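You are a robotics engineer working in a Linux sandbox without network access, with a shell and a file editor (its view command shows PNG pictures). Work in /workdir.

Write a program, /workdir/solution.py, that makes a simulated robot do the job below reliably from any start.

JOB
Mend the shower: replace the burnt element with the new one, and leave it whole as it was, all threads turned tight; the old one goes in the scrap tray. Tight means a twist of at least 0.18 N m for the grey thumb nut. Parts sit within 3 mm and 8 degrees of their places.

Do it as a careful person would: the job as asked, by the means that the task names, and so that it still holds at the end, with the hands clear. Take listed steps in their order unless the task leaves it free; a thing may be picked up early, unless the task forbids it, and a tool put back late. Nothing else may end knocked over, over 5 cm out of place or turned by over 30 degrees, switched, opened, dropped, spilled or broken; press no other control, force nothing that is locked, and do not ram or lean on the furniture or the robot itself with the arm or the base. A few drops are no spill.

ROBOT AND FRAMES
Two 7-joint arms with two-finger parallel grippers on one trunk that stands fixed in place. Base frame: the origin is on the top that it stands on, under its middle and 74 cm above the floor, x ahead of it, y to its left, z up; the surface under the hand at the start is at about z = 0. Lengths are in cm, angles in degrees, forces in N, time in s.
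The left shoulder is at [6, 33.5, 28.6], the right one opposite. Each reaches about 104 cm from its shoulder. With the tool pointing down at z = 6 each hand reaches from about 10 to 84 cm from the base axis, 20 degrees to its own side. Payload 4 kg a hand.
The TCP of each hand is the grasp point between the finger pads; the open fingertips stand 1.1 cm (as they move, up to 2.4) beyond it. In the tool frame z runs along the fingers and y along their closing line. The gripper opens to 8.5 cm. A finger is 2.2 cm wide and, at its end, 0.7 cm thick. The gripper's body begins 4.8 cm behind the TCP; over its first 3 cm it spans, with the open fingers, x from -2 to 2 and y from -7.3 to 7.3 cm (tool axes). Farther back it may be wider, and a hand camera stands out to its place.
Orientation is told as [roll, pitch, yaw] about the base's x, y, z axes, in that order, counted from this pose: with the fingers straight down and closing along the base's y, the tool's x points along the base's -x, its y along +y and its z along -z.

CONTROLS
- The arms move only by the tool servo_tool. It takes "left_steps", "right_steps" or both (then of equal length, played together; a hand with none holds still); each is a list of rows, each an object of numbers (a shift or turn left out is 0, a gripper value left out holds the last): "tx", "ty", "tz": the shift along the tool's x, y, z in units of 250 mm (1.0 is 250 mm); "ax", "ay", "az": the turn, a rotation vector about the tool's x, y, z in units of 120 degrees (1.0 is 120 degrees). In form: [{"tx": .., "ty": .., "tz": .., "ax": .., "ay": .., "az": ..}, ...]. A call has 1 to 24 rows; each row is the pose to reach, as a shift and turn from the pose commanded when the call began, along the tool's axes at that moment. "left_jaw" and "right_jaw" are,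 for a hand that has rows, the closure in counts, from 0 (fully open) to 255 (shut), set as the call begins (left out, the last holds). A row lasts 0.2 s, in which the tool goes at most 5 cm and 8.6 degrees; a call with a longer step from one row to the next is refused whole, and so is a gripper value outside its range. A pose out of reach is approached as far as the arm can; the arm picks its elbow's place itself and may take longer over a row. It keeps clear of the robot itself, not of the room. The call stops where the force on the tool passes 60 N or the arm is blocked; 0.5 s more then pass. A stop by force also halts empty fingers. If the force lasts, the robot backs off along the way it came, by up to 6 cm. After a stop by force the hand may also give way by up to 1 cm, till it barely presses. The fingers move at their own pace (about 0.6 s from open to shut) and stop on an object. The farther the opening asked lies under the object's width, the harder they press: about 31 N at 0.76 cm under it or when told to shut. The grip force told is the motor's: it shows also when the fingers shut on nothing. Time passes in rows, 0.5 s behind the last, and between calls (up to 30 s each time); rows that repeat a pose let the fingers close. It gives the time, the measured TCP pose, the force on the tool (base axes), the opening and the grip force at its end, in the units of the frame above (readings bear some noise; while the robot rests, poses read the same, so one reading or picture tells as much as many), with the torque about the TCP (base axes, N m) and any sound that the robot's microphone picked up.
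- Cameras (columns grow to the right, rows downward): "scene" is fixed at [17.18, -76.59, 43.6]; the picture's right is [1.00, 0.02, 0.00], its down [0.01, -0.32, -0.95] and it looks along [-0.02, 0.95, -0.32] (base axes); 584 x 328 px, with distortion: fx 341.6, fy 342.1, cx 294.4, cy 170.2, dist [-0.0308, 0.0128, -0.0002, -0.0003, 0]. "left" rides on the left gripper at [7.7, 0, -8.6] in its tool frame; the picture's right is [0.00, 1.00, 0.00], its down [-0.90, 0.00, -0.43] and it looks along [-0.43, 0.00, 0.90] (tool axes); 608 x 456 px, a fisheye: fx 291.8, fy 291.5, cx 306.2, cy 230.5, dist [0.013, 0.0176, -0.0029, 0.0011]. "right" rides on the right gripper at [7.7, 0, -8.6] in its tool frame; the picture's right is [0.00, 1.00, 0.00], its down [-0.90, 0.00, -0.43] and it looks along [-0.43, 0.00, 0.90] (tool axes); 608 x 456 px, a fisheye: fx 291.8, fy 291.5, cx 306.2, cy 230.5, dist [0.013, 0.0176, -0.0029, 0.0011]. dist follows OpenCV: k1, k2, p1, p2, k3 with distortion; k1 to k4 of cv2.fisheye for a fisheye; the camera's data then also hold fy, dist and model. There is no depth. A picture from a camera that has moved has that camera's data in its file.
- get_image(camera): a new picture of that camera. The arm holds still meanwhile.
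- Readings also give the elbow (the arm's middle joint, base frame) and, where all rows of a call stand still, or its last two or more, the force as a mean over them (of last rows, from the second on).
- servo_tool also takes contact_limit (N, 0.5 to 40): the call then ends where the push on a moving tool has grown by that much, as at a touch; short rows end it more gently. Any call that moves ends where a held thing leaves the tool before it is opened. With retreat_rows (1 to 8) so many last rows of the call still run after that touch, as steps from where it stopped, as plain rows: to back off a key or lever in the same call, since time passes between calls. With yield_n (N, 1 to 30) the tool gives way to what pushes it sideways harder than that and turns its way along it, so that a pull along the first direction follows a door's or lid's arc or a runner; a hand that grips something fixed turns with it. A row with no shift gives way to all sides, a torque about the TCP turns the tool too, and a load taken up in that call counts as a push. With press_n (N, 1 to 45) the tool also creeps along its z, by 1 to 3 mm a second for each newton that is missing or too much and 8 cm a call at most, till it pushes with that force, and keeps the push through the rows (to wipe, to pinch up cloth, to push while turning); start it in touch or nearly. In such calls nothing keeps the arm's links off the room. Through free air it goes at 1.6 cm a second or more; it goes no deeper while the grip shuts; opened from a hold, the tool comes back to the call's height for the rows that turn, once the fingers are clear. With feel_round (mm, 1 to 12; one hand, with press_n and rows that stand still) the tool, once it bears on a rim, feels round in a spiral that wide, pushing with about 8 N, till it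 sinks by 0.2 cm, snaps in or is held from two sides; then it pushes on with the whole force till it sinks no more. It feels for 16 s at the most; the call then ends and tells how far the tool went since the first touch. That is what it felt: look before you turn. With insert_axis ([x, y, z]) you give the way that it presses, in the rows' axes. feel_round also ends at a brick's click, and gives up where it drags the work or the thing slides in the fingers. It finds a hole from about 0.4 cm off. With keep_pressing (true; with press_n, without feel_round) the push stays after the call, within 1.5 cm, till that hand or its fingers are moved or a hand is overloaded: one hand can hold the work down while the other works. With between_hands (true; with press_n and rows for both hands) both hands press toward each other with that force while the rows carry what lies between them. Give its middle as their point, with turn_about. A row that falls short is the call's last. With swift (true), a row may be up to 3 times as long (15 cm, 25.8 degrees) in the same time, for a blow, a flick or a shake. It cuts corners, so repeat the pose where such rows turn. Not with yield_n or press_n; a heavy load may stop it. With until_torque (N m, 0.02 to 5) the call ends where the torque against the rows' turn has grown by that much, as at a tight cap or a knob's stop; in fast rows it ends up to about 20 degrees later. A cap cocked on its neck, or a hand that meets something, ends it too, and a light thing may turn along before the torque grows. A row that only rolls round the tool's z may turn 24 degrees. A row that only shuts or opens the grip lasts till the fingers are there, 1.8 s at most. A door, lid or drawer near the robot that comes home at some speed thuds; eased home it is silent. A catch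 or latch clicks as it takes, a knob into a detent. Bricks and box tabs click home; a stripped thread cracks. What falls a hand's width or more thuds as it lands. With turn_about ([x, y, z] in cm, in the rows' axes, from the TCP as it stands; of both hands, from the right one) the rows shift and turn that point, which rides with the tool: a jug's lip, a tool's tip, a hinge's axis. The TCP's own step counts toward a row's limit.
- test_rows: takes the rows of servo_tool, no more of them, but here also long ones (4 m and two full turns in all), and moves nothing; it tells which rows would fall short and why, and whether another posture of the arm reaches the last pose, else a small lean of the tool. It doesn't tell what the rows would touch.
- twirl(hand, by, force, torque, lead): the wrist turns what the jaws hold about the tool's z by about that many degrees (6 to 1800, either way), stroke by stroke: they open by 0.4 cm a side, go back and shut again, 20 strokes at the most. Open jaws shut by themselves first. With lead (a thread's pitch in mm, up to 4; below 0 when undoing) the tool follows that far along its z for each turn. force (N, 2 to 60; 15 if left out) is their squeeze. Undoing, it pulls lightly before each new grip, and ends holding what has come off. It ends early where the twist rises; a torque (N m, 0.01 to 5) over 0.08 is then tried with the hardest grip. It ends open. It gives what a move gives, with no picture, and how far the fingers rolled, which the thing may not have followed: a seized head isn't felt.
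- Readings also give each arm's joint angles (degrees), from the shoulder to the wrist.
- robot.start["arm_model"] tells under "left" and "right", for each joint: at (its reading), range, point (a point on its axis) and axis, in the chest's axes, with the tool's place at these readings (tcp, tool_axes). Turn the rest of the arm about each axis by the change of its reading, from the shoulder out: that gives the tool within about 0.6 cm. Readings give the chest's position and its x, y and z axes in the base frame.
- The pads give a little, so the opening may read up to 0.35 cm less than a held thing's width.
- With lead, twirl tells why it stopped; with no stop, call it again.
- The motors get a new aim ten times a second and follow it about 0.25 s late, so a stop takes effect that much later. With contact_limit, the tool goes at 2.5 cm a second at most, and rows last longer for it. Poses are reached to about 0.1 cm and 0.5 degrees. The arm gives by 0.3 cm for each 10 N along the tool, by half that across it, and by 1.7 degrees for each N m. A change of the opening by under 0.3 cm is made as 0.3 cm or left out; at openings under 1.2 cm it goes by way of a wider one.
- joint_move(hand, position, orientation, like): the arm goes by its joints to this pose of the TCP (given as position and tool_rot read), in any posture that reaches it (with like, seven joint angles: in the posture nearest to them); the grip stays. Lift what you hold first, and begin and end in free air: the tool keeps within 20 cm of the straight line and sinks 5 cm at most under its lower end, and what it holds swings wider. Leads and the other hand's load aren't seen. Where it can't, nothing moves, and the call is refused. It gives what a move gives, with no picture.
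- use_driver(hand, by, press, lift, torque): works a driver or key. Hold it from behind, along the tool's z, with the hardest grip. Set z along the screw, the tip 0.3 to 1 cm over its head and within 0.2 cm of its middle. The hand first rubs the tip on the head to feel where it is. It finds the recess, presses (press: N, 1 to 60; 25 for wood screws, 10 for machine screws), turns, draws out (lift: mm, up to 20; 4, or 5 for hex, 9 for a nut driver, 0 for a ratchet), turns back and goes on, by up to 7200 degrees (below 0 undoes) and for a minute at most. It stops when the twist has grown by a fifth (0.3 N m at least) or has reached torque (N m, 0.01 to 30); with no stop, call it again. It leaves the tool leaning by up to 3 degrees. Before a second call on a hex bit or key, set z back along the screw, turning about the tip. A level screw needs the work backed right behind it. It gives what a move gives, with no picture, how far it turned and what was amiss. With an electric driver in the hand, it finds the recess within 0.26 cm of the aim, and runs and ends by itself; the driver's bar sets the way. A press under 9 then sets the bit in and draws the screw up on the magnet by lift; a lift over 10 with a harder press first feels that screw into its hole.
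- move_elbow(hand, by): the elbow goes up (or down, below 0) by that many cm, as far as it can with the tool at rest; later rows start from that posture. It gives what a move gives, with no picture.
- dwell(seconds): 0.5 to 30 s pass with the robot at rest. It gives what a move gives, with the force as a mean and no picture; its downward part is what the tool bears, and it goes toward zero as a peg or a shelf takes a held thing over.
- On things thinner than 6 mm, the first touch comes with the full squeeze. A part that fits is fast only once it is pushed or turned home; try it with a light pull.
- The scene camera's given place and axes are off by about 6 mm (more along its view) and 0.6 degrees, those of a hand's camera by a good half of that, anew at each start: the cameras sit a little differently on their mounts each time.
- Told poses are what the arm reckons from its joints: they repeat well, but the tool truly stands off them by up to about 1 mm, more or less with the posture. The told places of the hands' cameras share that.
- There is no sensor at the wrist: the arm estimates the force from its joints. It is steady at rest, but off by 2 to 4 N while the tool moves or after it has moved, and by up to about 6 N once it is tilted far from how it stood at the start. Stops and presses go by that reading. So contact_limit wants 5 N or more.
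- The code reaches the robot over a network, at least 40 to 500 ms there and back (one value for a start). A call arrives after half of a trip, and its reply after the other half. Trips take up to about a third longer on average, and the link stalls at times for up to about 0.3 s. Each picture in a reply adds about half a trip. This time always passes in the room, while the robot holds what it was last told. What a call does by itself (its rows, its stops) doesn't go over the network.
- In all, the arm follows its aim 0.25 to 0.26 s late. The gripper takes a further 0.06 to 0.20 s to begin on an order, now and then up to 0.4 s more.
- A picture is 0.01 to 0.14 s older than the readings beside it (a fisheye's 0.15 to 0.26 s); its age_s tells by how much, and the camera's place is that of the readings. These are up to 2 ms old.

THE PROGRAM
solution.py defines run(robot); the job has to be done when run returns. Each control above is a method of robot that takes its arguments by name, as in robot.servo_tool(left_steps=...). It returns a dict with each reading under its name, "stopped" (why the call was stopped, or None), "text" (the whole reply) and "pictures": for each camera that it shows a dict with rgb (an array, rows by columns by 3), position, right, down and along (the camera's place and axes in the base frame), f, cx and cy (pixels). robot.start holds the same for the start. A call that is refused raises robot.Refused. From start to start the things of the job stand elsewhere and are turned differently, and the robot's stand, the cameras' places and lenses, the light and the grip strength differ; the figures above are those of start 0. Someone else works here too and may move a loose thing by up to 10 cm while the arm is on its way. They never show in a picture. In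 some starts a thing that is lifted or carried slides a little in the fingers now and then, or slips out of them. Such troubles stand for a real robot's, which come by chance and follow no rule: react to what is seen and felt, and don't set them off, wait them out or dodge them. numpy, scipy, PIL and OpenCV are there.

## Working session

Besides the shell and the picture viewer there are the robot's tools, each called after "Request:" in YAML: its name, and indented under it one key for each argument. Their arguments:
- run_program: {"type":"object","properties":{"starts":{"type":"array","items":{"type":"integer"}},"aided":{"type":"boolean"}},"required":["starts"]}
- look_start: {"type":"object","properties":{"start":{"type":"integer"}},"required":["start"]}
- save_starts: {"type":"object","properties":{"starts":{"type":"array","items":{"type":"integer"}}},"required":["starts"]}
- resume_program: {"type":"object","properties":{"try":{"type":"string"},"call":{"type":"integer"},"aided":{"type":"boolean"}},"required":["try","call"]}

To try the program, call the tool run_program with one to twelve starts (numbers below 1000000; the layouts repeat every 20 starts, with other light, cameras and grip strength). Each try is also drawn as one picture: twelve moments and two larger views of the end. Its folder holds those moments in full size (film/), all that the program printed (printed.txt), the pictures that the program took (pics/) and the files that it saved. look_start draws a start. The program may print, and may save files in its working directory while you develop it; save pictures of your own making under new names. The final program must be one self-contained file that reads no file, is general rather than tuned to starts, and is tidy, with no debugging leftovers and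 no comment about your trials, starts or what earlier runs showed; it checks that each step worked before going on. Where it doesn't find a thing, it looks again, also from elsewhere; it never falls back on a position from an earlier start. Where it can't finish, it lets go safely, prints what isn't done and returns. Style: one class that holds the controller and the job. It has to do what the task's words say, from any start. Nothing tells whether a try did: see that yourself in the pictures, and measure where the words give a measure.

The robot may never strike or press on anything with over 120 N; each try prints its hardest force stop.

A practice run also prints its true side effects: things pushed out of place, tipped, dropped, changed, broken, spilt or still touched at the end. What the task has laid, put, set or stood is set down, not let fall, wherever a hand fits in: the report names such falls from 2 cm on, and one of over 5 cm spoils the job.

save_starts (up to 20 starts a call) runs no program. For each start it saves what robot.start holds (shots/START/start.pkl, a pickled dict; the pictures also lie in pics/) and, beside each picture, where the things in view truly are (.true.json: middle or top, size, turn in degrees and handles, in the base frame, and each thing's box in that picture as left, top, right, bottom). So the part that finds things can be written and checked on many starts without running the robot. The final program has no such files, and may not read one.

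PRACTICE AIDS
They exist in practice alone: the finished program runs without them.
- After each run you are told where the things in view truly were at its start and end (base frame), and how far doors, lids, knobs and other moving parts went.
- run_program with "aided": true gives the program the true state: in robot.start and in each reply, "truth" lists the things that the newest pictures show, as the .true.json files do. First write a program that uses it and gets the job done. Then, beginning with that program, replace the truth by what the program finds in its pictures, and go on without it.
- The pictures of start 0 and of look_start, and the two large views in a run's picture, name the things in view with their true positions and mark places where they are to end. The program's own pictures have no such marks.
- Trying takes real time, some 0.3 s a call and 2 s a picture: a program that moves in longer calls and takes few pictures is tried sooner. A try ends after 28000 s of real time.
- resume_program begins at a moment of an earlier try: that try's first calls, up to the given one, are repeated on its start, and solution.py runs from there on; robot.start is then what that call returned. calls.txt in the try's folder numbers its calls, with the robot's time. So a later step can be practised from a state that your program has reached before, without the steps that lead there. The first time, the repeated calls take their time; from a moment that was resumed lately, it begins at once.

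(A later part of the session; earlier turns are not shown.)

```bash
cd /workdir; ls; ls dev runs shots; cat dev/base.py; cat dev/mk.sh dev/show.sh; cat dev/cam.py dev/kin.py dev/mont.py dev/lastpics.py
```

```text
dev
pics
runs
shots
solution.py
start0
dev:
base.py
cam.py
kin.py
lastpics.py
mk.sh
mont.py
show.sh

runs:
002_start0
003_start0
004_start0
005_start0
006_start0
007_start0
008_start0
009_start0
010_start0
011_start0
012_start0
013_start0

shots:
0
1
10
11
12
13
14
15
16
17
18
19
2
3
4
5
6
7
8
9
import numpy as np, cv2
from scipy.spatial.transform import Rotation as Rot
np.set_printoptions(precision=2, suppress=True, linewidth=200)
DOWN = np.diag([-1.0, 1.0, -1.0])
def rot(roll=0, pitch=0, yaw=0):
    return Rot.from_euler('xyz', [roll, pitch, yaw], degrees=True).as_matrix() @ DOWN
class B:
    def __init__(s, robot):
        s.r = robot; s.last = robot.start
    def pose(s, h):
        return np.array(s.last[h+'_position'], float), rot(*s.last[h+'_tool_rot'])
    def rows(s, h, p, R, step=4.5, turn=8.0, hold=0):
        p0, R0 = s.pose(h)
        d = R0.T @ (np.array(p, float) - p0)
        w = Rot.from_matrix(R0.T @ R).as_rotvec(degrees=True)
        n = max(1, int(np.ceil(max(np.linalg.norm(d)/step, np.linalg.norm(w)/turn))))
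        m = min(n, 24-hold)
        out = []
        for i in list(range(1, m+1))+[m]*hold:
            a = d*i/n/25; b = w*i/n/120
            out.append(dict(tx=a[0], ty=a[1], tz=a[2], ax=b[0], ay=b[1], az=b[2]))
        return [{k: float(v) for k, v in r.items()} for r in out], m == n
    def note(s, r, h, tag=''):
        s.last = r if h+'_position' in r else s.last
        print(tag, h, 't', r.get('clock'), r.get(h+'_position'), r.get(h+'_tool_rot'), 'F', r.get(h+'_ft_force'), 'T', r.get(h+'_wrist_torque'), 'gap', r.get(h+'_finger_gap'), r.get(h+'_finger_force'), 'J', r.get(h+'_joint angles'), 'stop', r.get('stopped'))
        extra = [l for l in r['text'].split('\n') if not l.startswith(('left_', 'right_', 'clock', 'chest'))]
        if extra: print('     ', extra)
        return r
    def go(s, h, p, R=None, jaw=None, step=4.5, hold=0, **kw):
        R = s.pose(h)[1] if R is None else R
        for _ in range(6):
            rows, done = s.rows(h, p, R, step, hold=hold)
            a = {h+'_steps': rows}
            if jaw is not None: a[h+'_jaw'] = jaw
            r = s.note(s.r.servo_tool(**a, **kw), h, 'go')
            if done or r['stopped']: break
        return r
    def jaw(s, h, jaw):
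        return s.note(s.r.servo_tool(**{h+'_steps': [{}], h+'_jaw': jaw}), h, 'jaw')
    def pic(s, cam):
        r = s.r.get_image(camera=cam)
        return r['pictures'][cam]
    def truth(s, r=None):
        for t in (r or s.last).get('truth', []): print('    TRUTH', t)
def tip(g): return 1.1 + np.sqrt(5.75**2 - (3.7-(8.5-g)/2)**2) - 4.4
def cnt(g): return int(np.clip(round(255*(1-g/8.5)), 0, 255))
def tr(r, *names):
    for t in r.get('truth', []):
        if not names or any(n in t['name'] for n in names): print('    TRUTH', {k: v for k, v in t.items() if k != 'box'})
def planar(h, p, yaw):
    sg = 1 if h == 'right' else -1
    d = np.array(p[:2], float) - [6, -33*sg]
    az = np.degrees(np.arctan2(d[1], d[0])); r = np.linalg.norm(d); z = p[2] + 30.95 - 28.59
    L = np.hypot(r, z); a, c = 42.08, 31.43
    j4 = np.degrees(np.arccos(np.clip((L*L-a*a-c*c)/(2*a*c), -1, 1)))
    j2 = np.degrees(np.arctan2(r, z) - np.arctan2(c*np.sin(np.radians(j4)), a+c*np.cos(np.radians(j4))))
    j7 = (sg*(yaw-az)+360) % 360 - 180
    return [float(v) for v in (sg*az, j2, 0, j4, 0, 180-j2-j4, j7)]
def jm(s, h, p, yaw, roll=0, pitch=0):
    q = planar(h, p, yaw)
    try:
        return s.note(s.r.joint_move(hand=h, position=[float(v) for v in p], orientation=[roll, pitch, float(yaw)], like=q), h, 'jm %s' % np.round(q))
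    except s.r.Refused as e:
        print('REFUSED', h, p, yaw, np.round(q), e)
B.jm = jm
def row_to(s, h, p, R):
    p0, R0 = s.pose(h)
    d = R0.T @ (np.array(p, float) - p0)/25
    w = Rot.from_matrix(R0.T @ R).as_rotvec(degrees=True)/120
    return dict(zip(('tx','ty','tz','ax','ay','az'), map(float, [*d, *w])))
B.row_to = row_to
def test(s, h, *poses):
    return s.r.test_rows(**{h+'_steps': [s.row_to(h, p, R) for p, R in poses]})
B.test = test
def brief(s, r, h, tag, name):
    t=[t for t in r.get('truth',[]) if name in t['name']]
    print(tag, r[h+'_position'], r[h+'_tool_rot'], 'F', r[h+'_ft_force'], 'stop' if r['stopped'] else '', r.get('heard',''), (t[0]['centre'], t[0]['tilt'], t[0]['yaw']) if t else None)
B.brief = brief
def quiet(s):
    def note(r, h, tag=''):
        s.last = r if h+'_position' in r else s.last
        return r
    s.note = note
B.quiet = quiet
def tol(b, h, name, ztouch, yaw, depth, offs=((0,0),(.1,0),(0,.15),(-.2,0),(0,-.25),(.3,0),(0,.4))):
    for o in offs:
        p=np.array([21.5+o[0],10+o[1],ztouch+0.8])
        b.go(h,p,rot(0,0,yaw),hold=2); r=b.go(h,p,rot(0,0,yaw),hold=2); b.brief(r,h,'   above %s'%(o,),name)
        r=b.go(h,b.pose(h)[0]-[0,0,0.8+depth],step=0.25,contact_limit=6); b.brief(r,h,'   down',name)
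        b.go(h,[*b.pose(h)[0][:2],ztouch+0.8])
#!/bin/bash
cat /workdir/dev/base.py - > /workdir/solution.py
#!/bin/bash
d=${1:-$(ls -d /workdir/runs/* | tail -1)}; echo $d; cut -c1-330 $d/printed.txt | grep -v "^      \[\"[a-z]* joints allow[^,]*,[^,]*$"; tail -1 $d/calls.txt; ls $d/pics | grep png | tr '\n' ' '
import json, cv2, numpy as np
np.set_printoptions(precision=3, suppress=True, linewidth=200)
def load(path):
    path=path.replace('.png','')
    d=json.load(open(path+'.json'))
    d['rgb']=cv2.imread(path+'.png')[:,:,::-1].copy()
    for k in ('position','right','down','along','dist'): d[k]=np.array(d[k],float)
    return d
def axes(c):
    M=np.array([c['right'],c['down'],c['along']]); u,s,v=np.linalg.svd(M); return u@v
def proj(c,P):
    P=np.asarray(P,float); q=(P-c['position'])@axes(c).T
    k=c['dist']
    if c['model']=='fisheye':
        r=np.hypot(q[...,0],q[...,1])+1e-9; th=np.arctan2(r,q[...,2]); t2=th*th
        td=th*(1+t2*(k[0]+t2*(k[1]+t2*(k[2]+t2*k[3]))))
        return np.stack([c['f']*td*q[...,0]/r+c['cx'],c['fy']*td*q[...,1]/r+c['cy']],-1)
    x=q[...,0]/q[...,2]; y=q[...,1]/q[...,2]; r2=x*x+y*y; s=1+k[0]*r2+k[1]*r2*r2+k[4]*r2**3
    return np.stack([c['f']*(x*s+2*k[2]*x*y+k[3]*(r2+2*x*x))+c['cx'],c['fy']*(y*s+k[2]*(r2+2*y*y)+2*k[3]*x*y)+c['cy']],-1)
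def ray(c,uv):
    uv=np.asarray(uv,float); x=(uv[...,0]-c['cx'])/c['f']; y=(uv[...,1]-c['cy'])/c['fy']; td=np.hypot(x,y)+1e-9; th=td.copy(); k=c['dist']
    for _ in range(12):
        t2=th*th; th=td/(1+t2*(k[0]+t2*(k[1]+t2*(k[2]+t2*k[3]))))
    return np.stack([np.sin(th)*x/td,np.sin(th)*y/td,np.cos(th)],-1)@axes(c)
def onz(c,uv,z):
    d=ray(c,uv); return c['position']+d*((z-c['position'][2])/d[...,2])[...,None]
def ortho(c,xy,z,half,res):
    g=np.arange(-half,half+1e-6,res); X,Y=np.meshgrid(xy[0]+g,xy[1]+g,indexing='ij')
    uv=proj(c,np.stack([X,Y,np.full_like(X,z)],-1)).astype(np.float32)
    return cv2.remap(c['rgb'],uv[...,0],uv[...,1],cv2.INTER_CUBIC)
def side(c,xy,z0,z1,half,res=0.02):
    """vertical plane through xy facing the camera, with a cm grid"""
    d=np.array(xy)-c['position'][:2]; d/=np.linalg.norm(d); e=np.array([d[1],-d[0]])
    S,Z=np.meshgrid(np.arange(-half,half,res),np.arange(z1,z0,-res))
    uv=proj(c,np.stack([xy[0]+S*e[0],xy[1]+S*e[1],Z],-1)).astype(np.float32)
    im=cv2.remap(c['rgb'],uv[...,0],uv[...,1],cv2.INTER_CUBIC)[:,:,::-1].copy()
    for z in range(int(np.ceil(z0)),int(z1)+1):
        y=int((z1-z)/res); cv2.line(im,(0,y),(im.shape[1],y),(255,0,255),1); cv2.putText(im,str(z),(2,y-2),0,0.45,(0,0,255),1)
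    for s in range(-int(half),int(half)+1):
        x=int((s+half)/res); cv2.line(im,(x,0),(x,im.shape[0]),(255,200,0),1)
    return im
import numpy as np, pickle
from scipy.spatial.transform import Rotation as Rot
class Arm:
    def __init__(s, m, chest):
        s.at=np.array(m['at']); s.pt=np.array(m['point'])+chest; s.ax=np.array(m['axis']); s.ax/=np.linalg.norm(s.ax,axis=1)[:,None]
        s.tcp=np.array(m['tcp'])+chest; s.R=np.array(m['tool_axes']).T; s.rng=np.array(m['range'])
    def fk(s,q):
        R=np.eye(3); t=np.zeros(3); pts=[]; axs=[]
        for i in range(7):
            pts.append(R@s.pt[i]+t); axs.append(R@s.ax[i])
            Q=Rot.from_rotvec(s.ax[i]*np.radians(q[i]-s.at[i])).as_matrix()
            t=t+R@(s.pt[i]-Q@s.pt[i]); R=R@Q
        return R@s.tcp+t, R@s.R, np.array(pts), np.array(axs)
import sys, cv2, numpy as np
def mont(files, out, cols=4, scale=1.0, labels=None):
    ims=[cv2.imread(f) if isinstance(f,str) else f for f in files]
    ims=[cv2.resize(i,None,fx=scale,fy=scale,interpolation=cv2.INTER_AREA if scale<1 else cv2.INTER_CUBIC) for i in ims]
    h=max(i.shape[0] for i in ims); w=max(i.shape[1] for i in ims)
    rows=(len(ims)+cols-1)//cols
    M=np.zeros((rows*h,cols*w,3),np.uint8)
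    for k,i in enumerate(ims):
        r,c=divmod(k,cols)
        M[r*h:r*h+i.shape[0],c*w:c*w+i.shape[1]]=i
        lab=labels[k] if labels else (files[k].split('/')[-1] if isinstance(files[k],str) else str(k))
        cv2.putText(M,str(lab),(c*w+3,r*h+14),0,0.5,(0,255,255),1,cv2.LINE_AA)
    cv2.imwrite(out,M)
if __name__=='__main__':
    mont(sys.argv[4:],sys.argv[1],int(sys.argv[2]),float(sys.argv[3]))
import sys, glob; sys.path.insert(0,'/workdir/dev')
from mont import mont
d=sorted(glob.glob('/workdir/runs/*'))[-1] if len(sys.argv)<5 else sys.argv[4]
n=int(sys.argv[1]); cols=int(sys.argv[2]); sc=float(sys.argv[3])
mont(sorted(glob.glob(d+'/pics/*.png'))[-n:],'/tmp/a.png',cols,sc)
```

```bash
cd /workdir; ls shots/0 shots/0/pics; cat shots/0/pics/000_scene.true.json; cat shots/0/pics/000_right.json; for d in runs/*; do echo $d $(ls $d/pics/*.png | wc -l); done
```

```text
shots/0:
pics
start.pkl

shots/0/pics:
000_left.json
000_left.png
000_left.true.json
000_right.json
000_right.png
000_right.true.json
000_scene.json
000_scene.png
000_scene.true.json
{"time_s": 0.0, "things": [{"name": "shower rose", "centre": [21.5, 10.0, 12.4], "size": [12.6, 12.6, 6.3], "yaw": -90.0, "tilt": 0, "foot_top_z": [9.3, 15.6], "box": [292, 166, 338, 198]}, {"name": "new element", "centre": [19.8, 27.4, 2.2], "size": [3.8, 3.8, 4.4], "yaw": 166.0, "tilt": 0, "foot_top_z": [0.0, 4.4]}, {"name": "grey thumb nut", "centre": [21.5, 10.0, 16.5], "size": [3.4, 3.4, 1.9], "yaw": -90.0, "tilt": 0, "foot_top_z": [15.6, 17.5], "box": [309, 158, 322, 168]}, {"name": "scrap", "top": [16.6, -15.6, 0.4], "size": [12.4, 9.4], "yaw": -66.0}, {"name": "leaflet", "centre": [50.2, 6.9, 13.3], "size": [42.0, 19.3, 26.5], "yaw": -74.0, "tilt": 0, "foot_top_z": [0.0, 26.5], "box": [355, 116, 523, 276]}]}{"position":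 [38.3, -2.13, 44.64], "right": [0.0018, 1.0, 0.0011], "down": [0.9031, -0.0021, 0.4293], "along": [0.4293, 0.0002, -0.9031], "f": 291.8, "cx": 306.2, "cy": 230.5, "fy": 291.5, "dist": [0.013, 0.0176, -0.0029, 0.0011], "model": "fisheye", "age_s": 0.154}runs/002_start0 12
runs/003_start0 8
runs/004_start0 9
runs/005_start0 10
runs/006_start0 10
runs/007_start0 11
runs/008_start0 9
runs/009_start0 8
runs/010_start0 6
runs/011_start0 3
runs/012_start0 7
runs/013_start0 1
```

```bash
cd /workdir; python dev/mont.py /tmp/a.png 4 0.8 runs/002_start0/pics/*.png; python dev/mont.py /tmp/b.png 4 0.8 runs/004_start0/pics/*.png; ls runs/002_start0/pics runs/004_start0/pics
```

```text
runs/002_start0/pics:
000_left.json
000_left.png
000_right.json
000_right.png
000_scene.json
000_scene.png
002_right.json
002_right.png
004_right.json
004_right.png
007_right.json
007_right.png
009_right.json
009_right.png
011_right.json
011_right.png
014_right.json
014_right.png
016_right.json
016_right.png
019_left.json
019_left.png
022_left.json
022_left.png

runs/004_start0/pics:
032_right.json
032_right.png
034_right.json
034_right.png
037_right.json
037_right.png
039_right.json
039_right.png
043_right.json
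043_right.png
046_right.json
046_right.png
048_right.json
048_right.png
051_left.json
051_left.png
053_left.json
053_left.png
```

View /tmp/a.png

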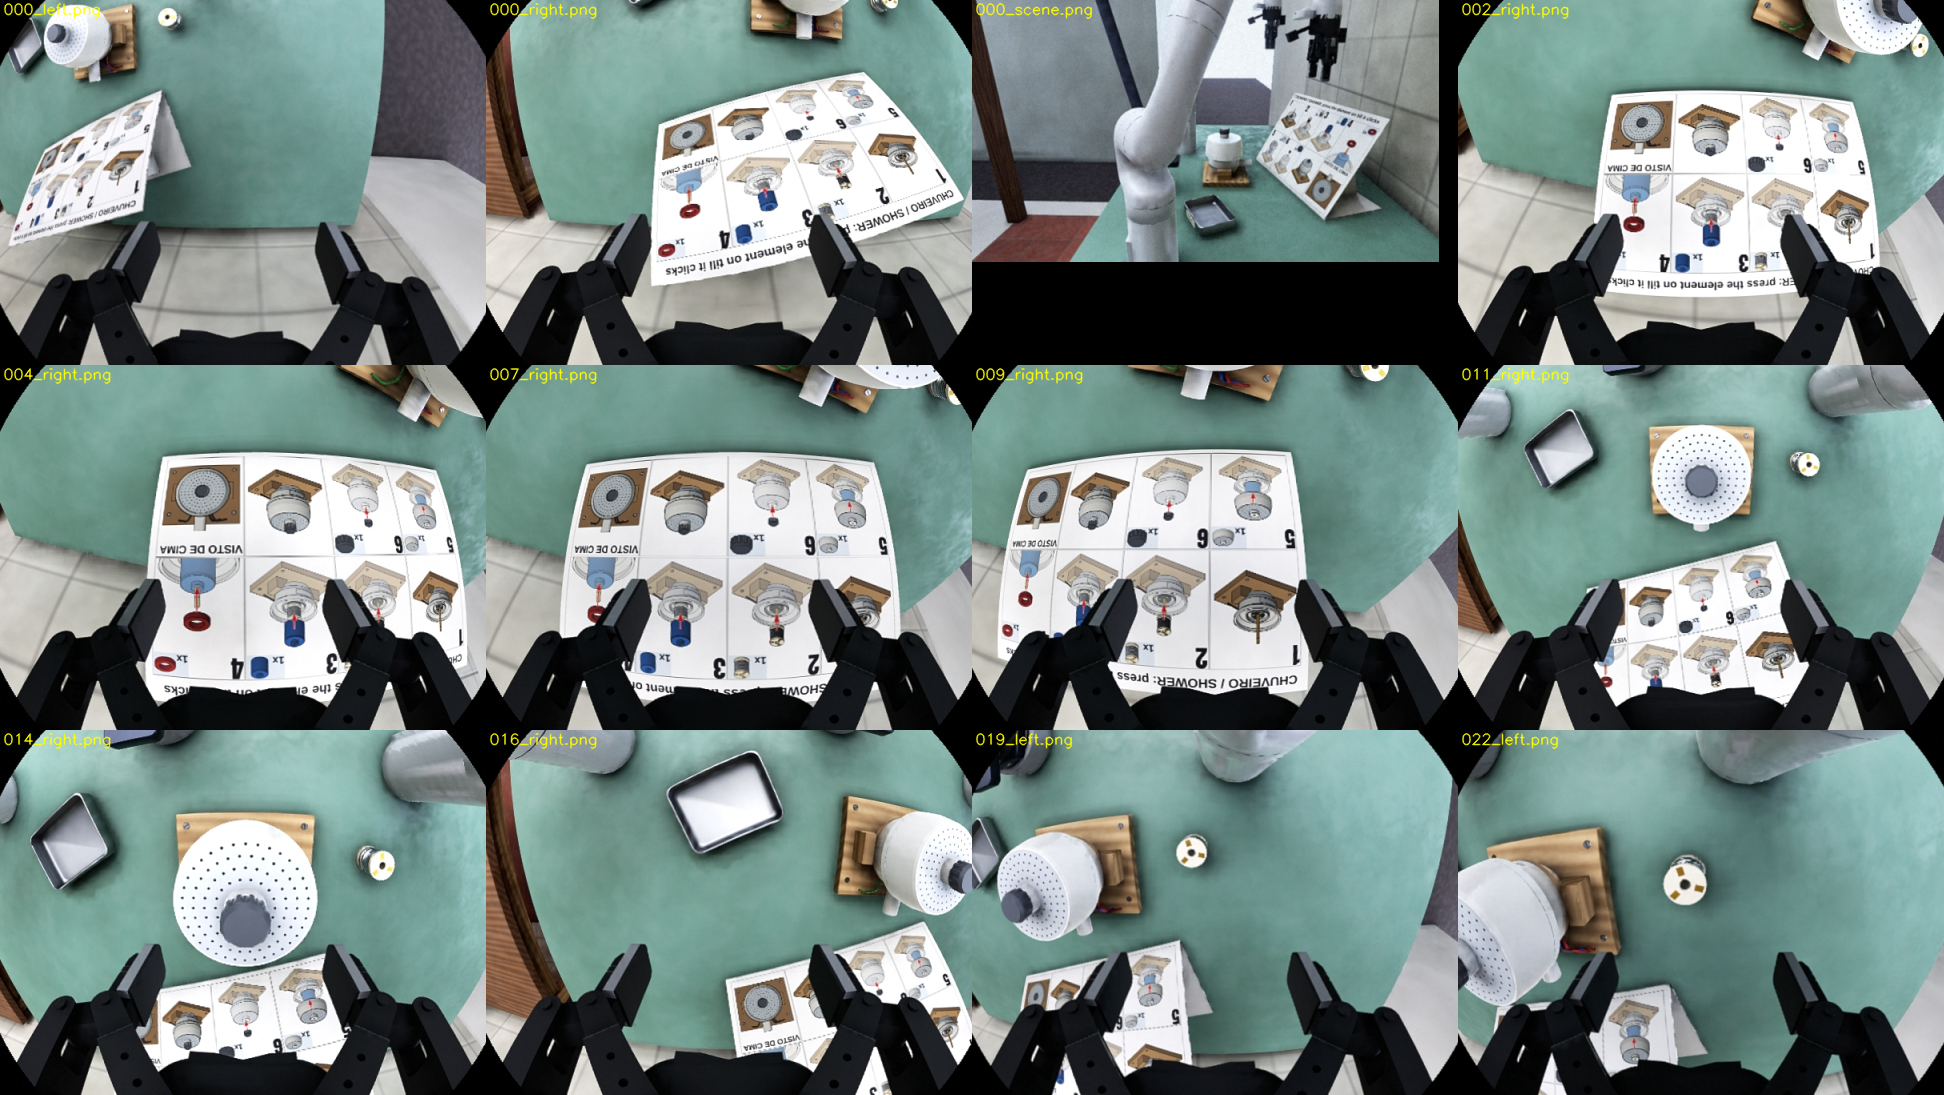

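View /tmp/b.png

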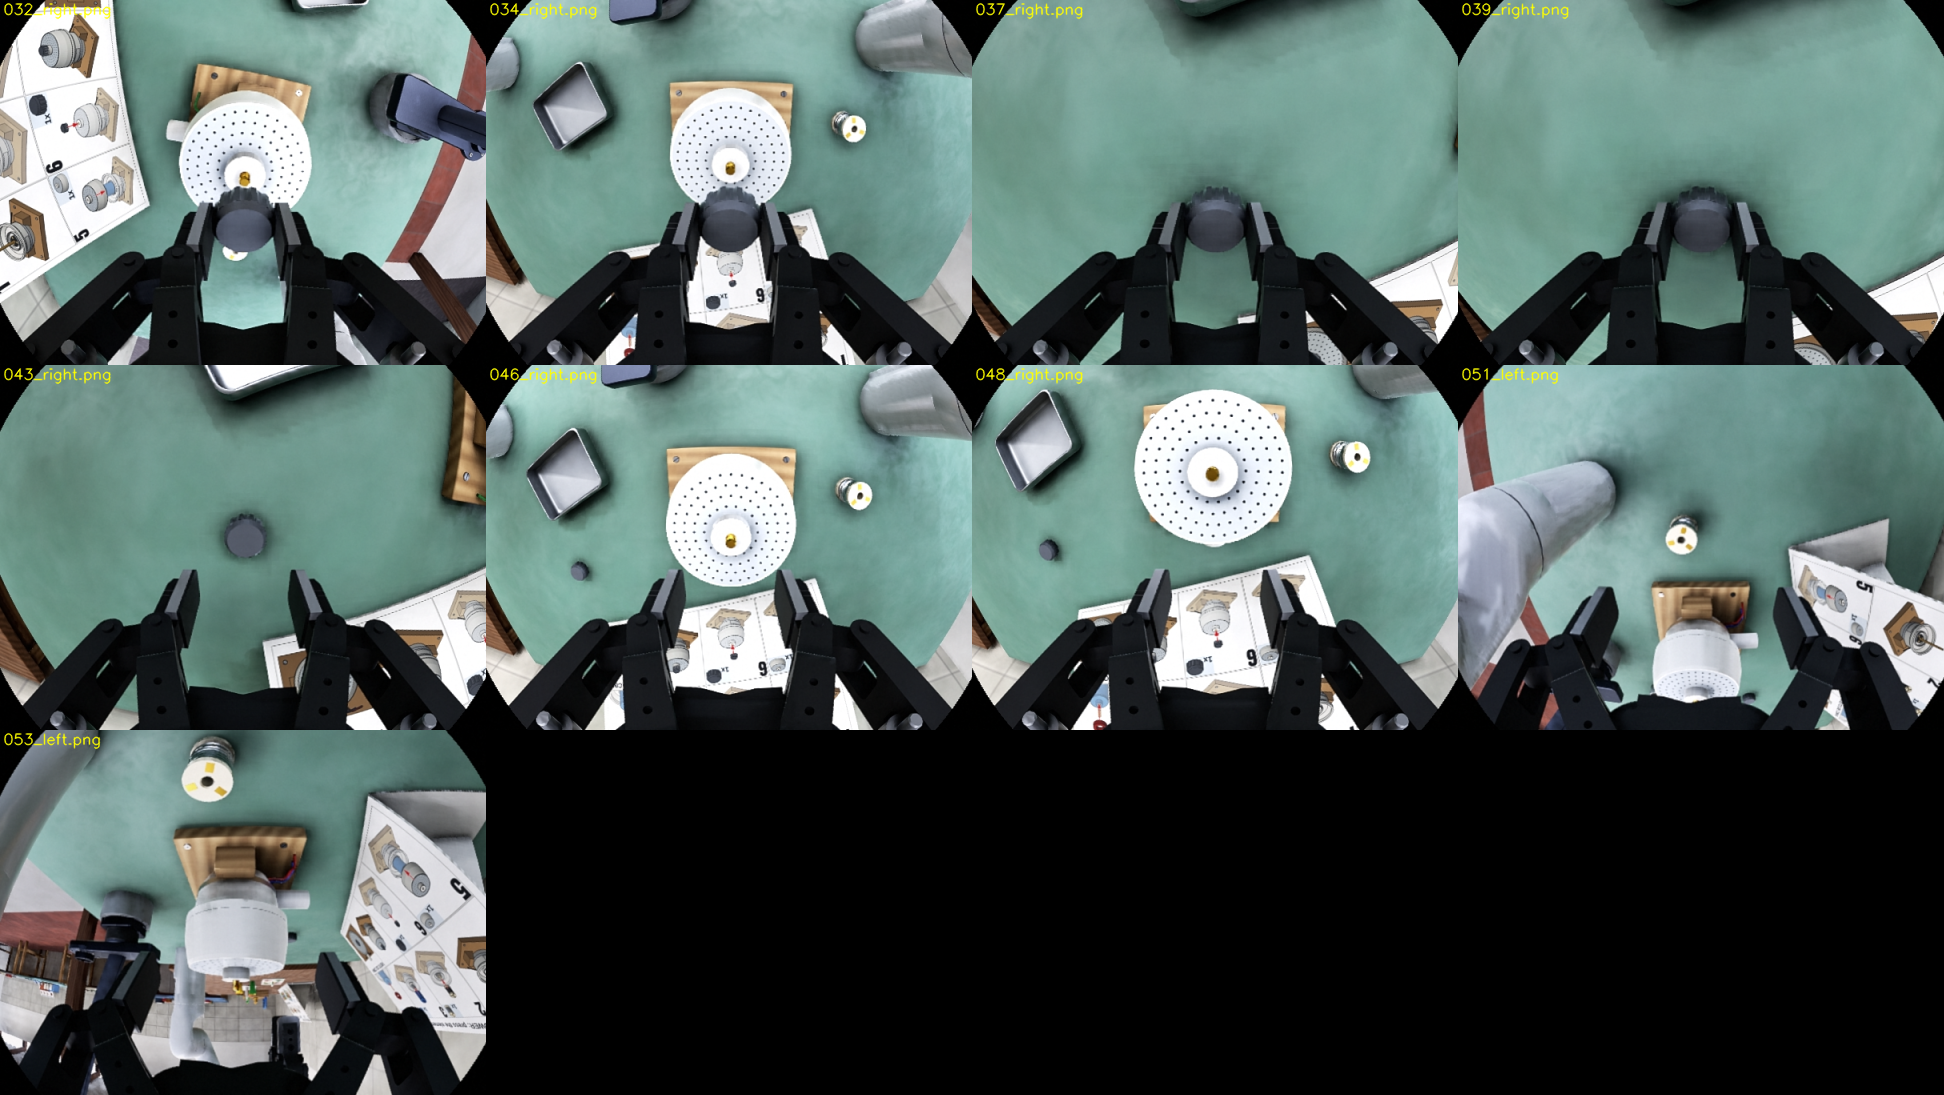

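```bash
cd /workdir; python dev/mont.py /tmp/a.png 4 0.8 runs/005_start0/pics/*.png runs/010_start0/pics/*.png; python dev/mont.py /tmp/b.png 4 0.8 $(ls runs/006_start0/pics/*.png | head -10) $(ls runs/007_start0/pics/*.png | tail -6)
```

```text
(no output)
```

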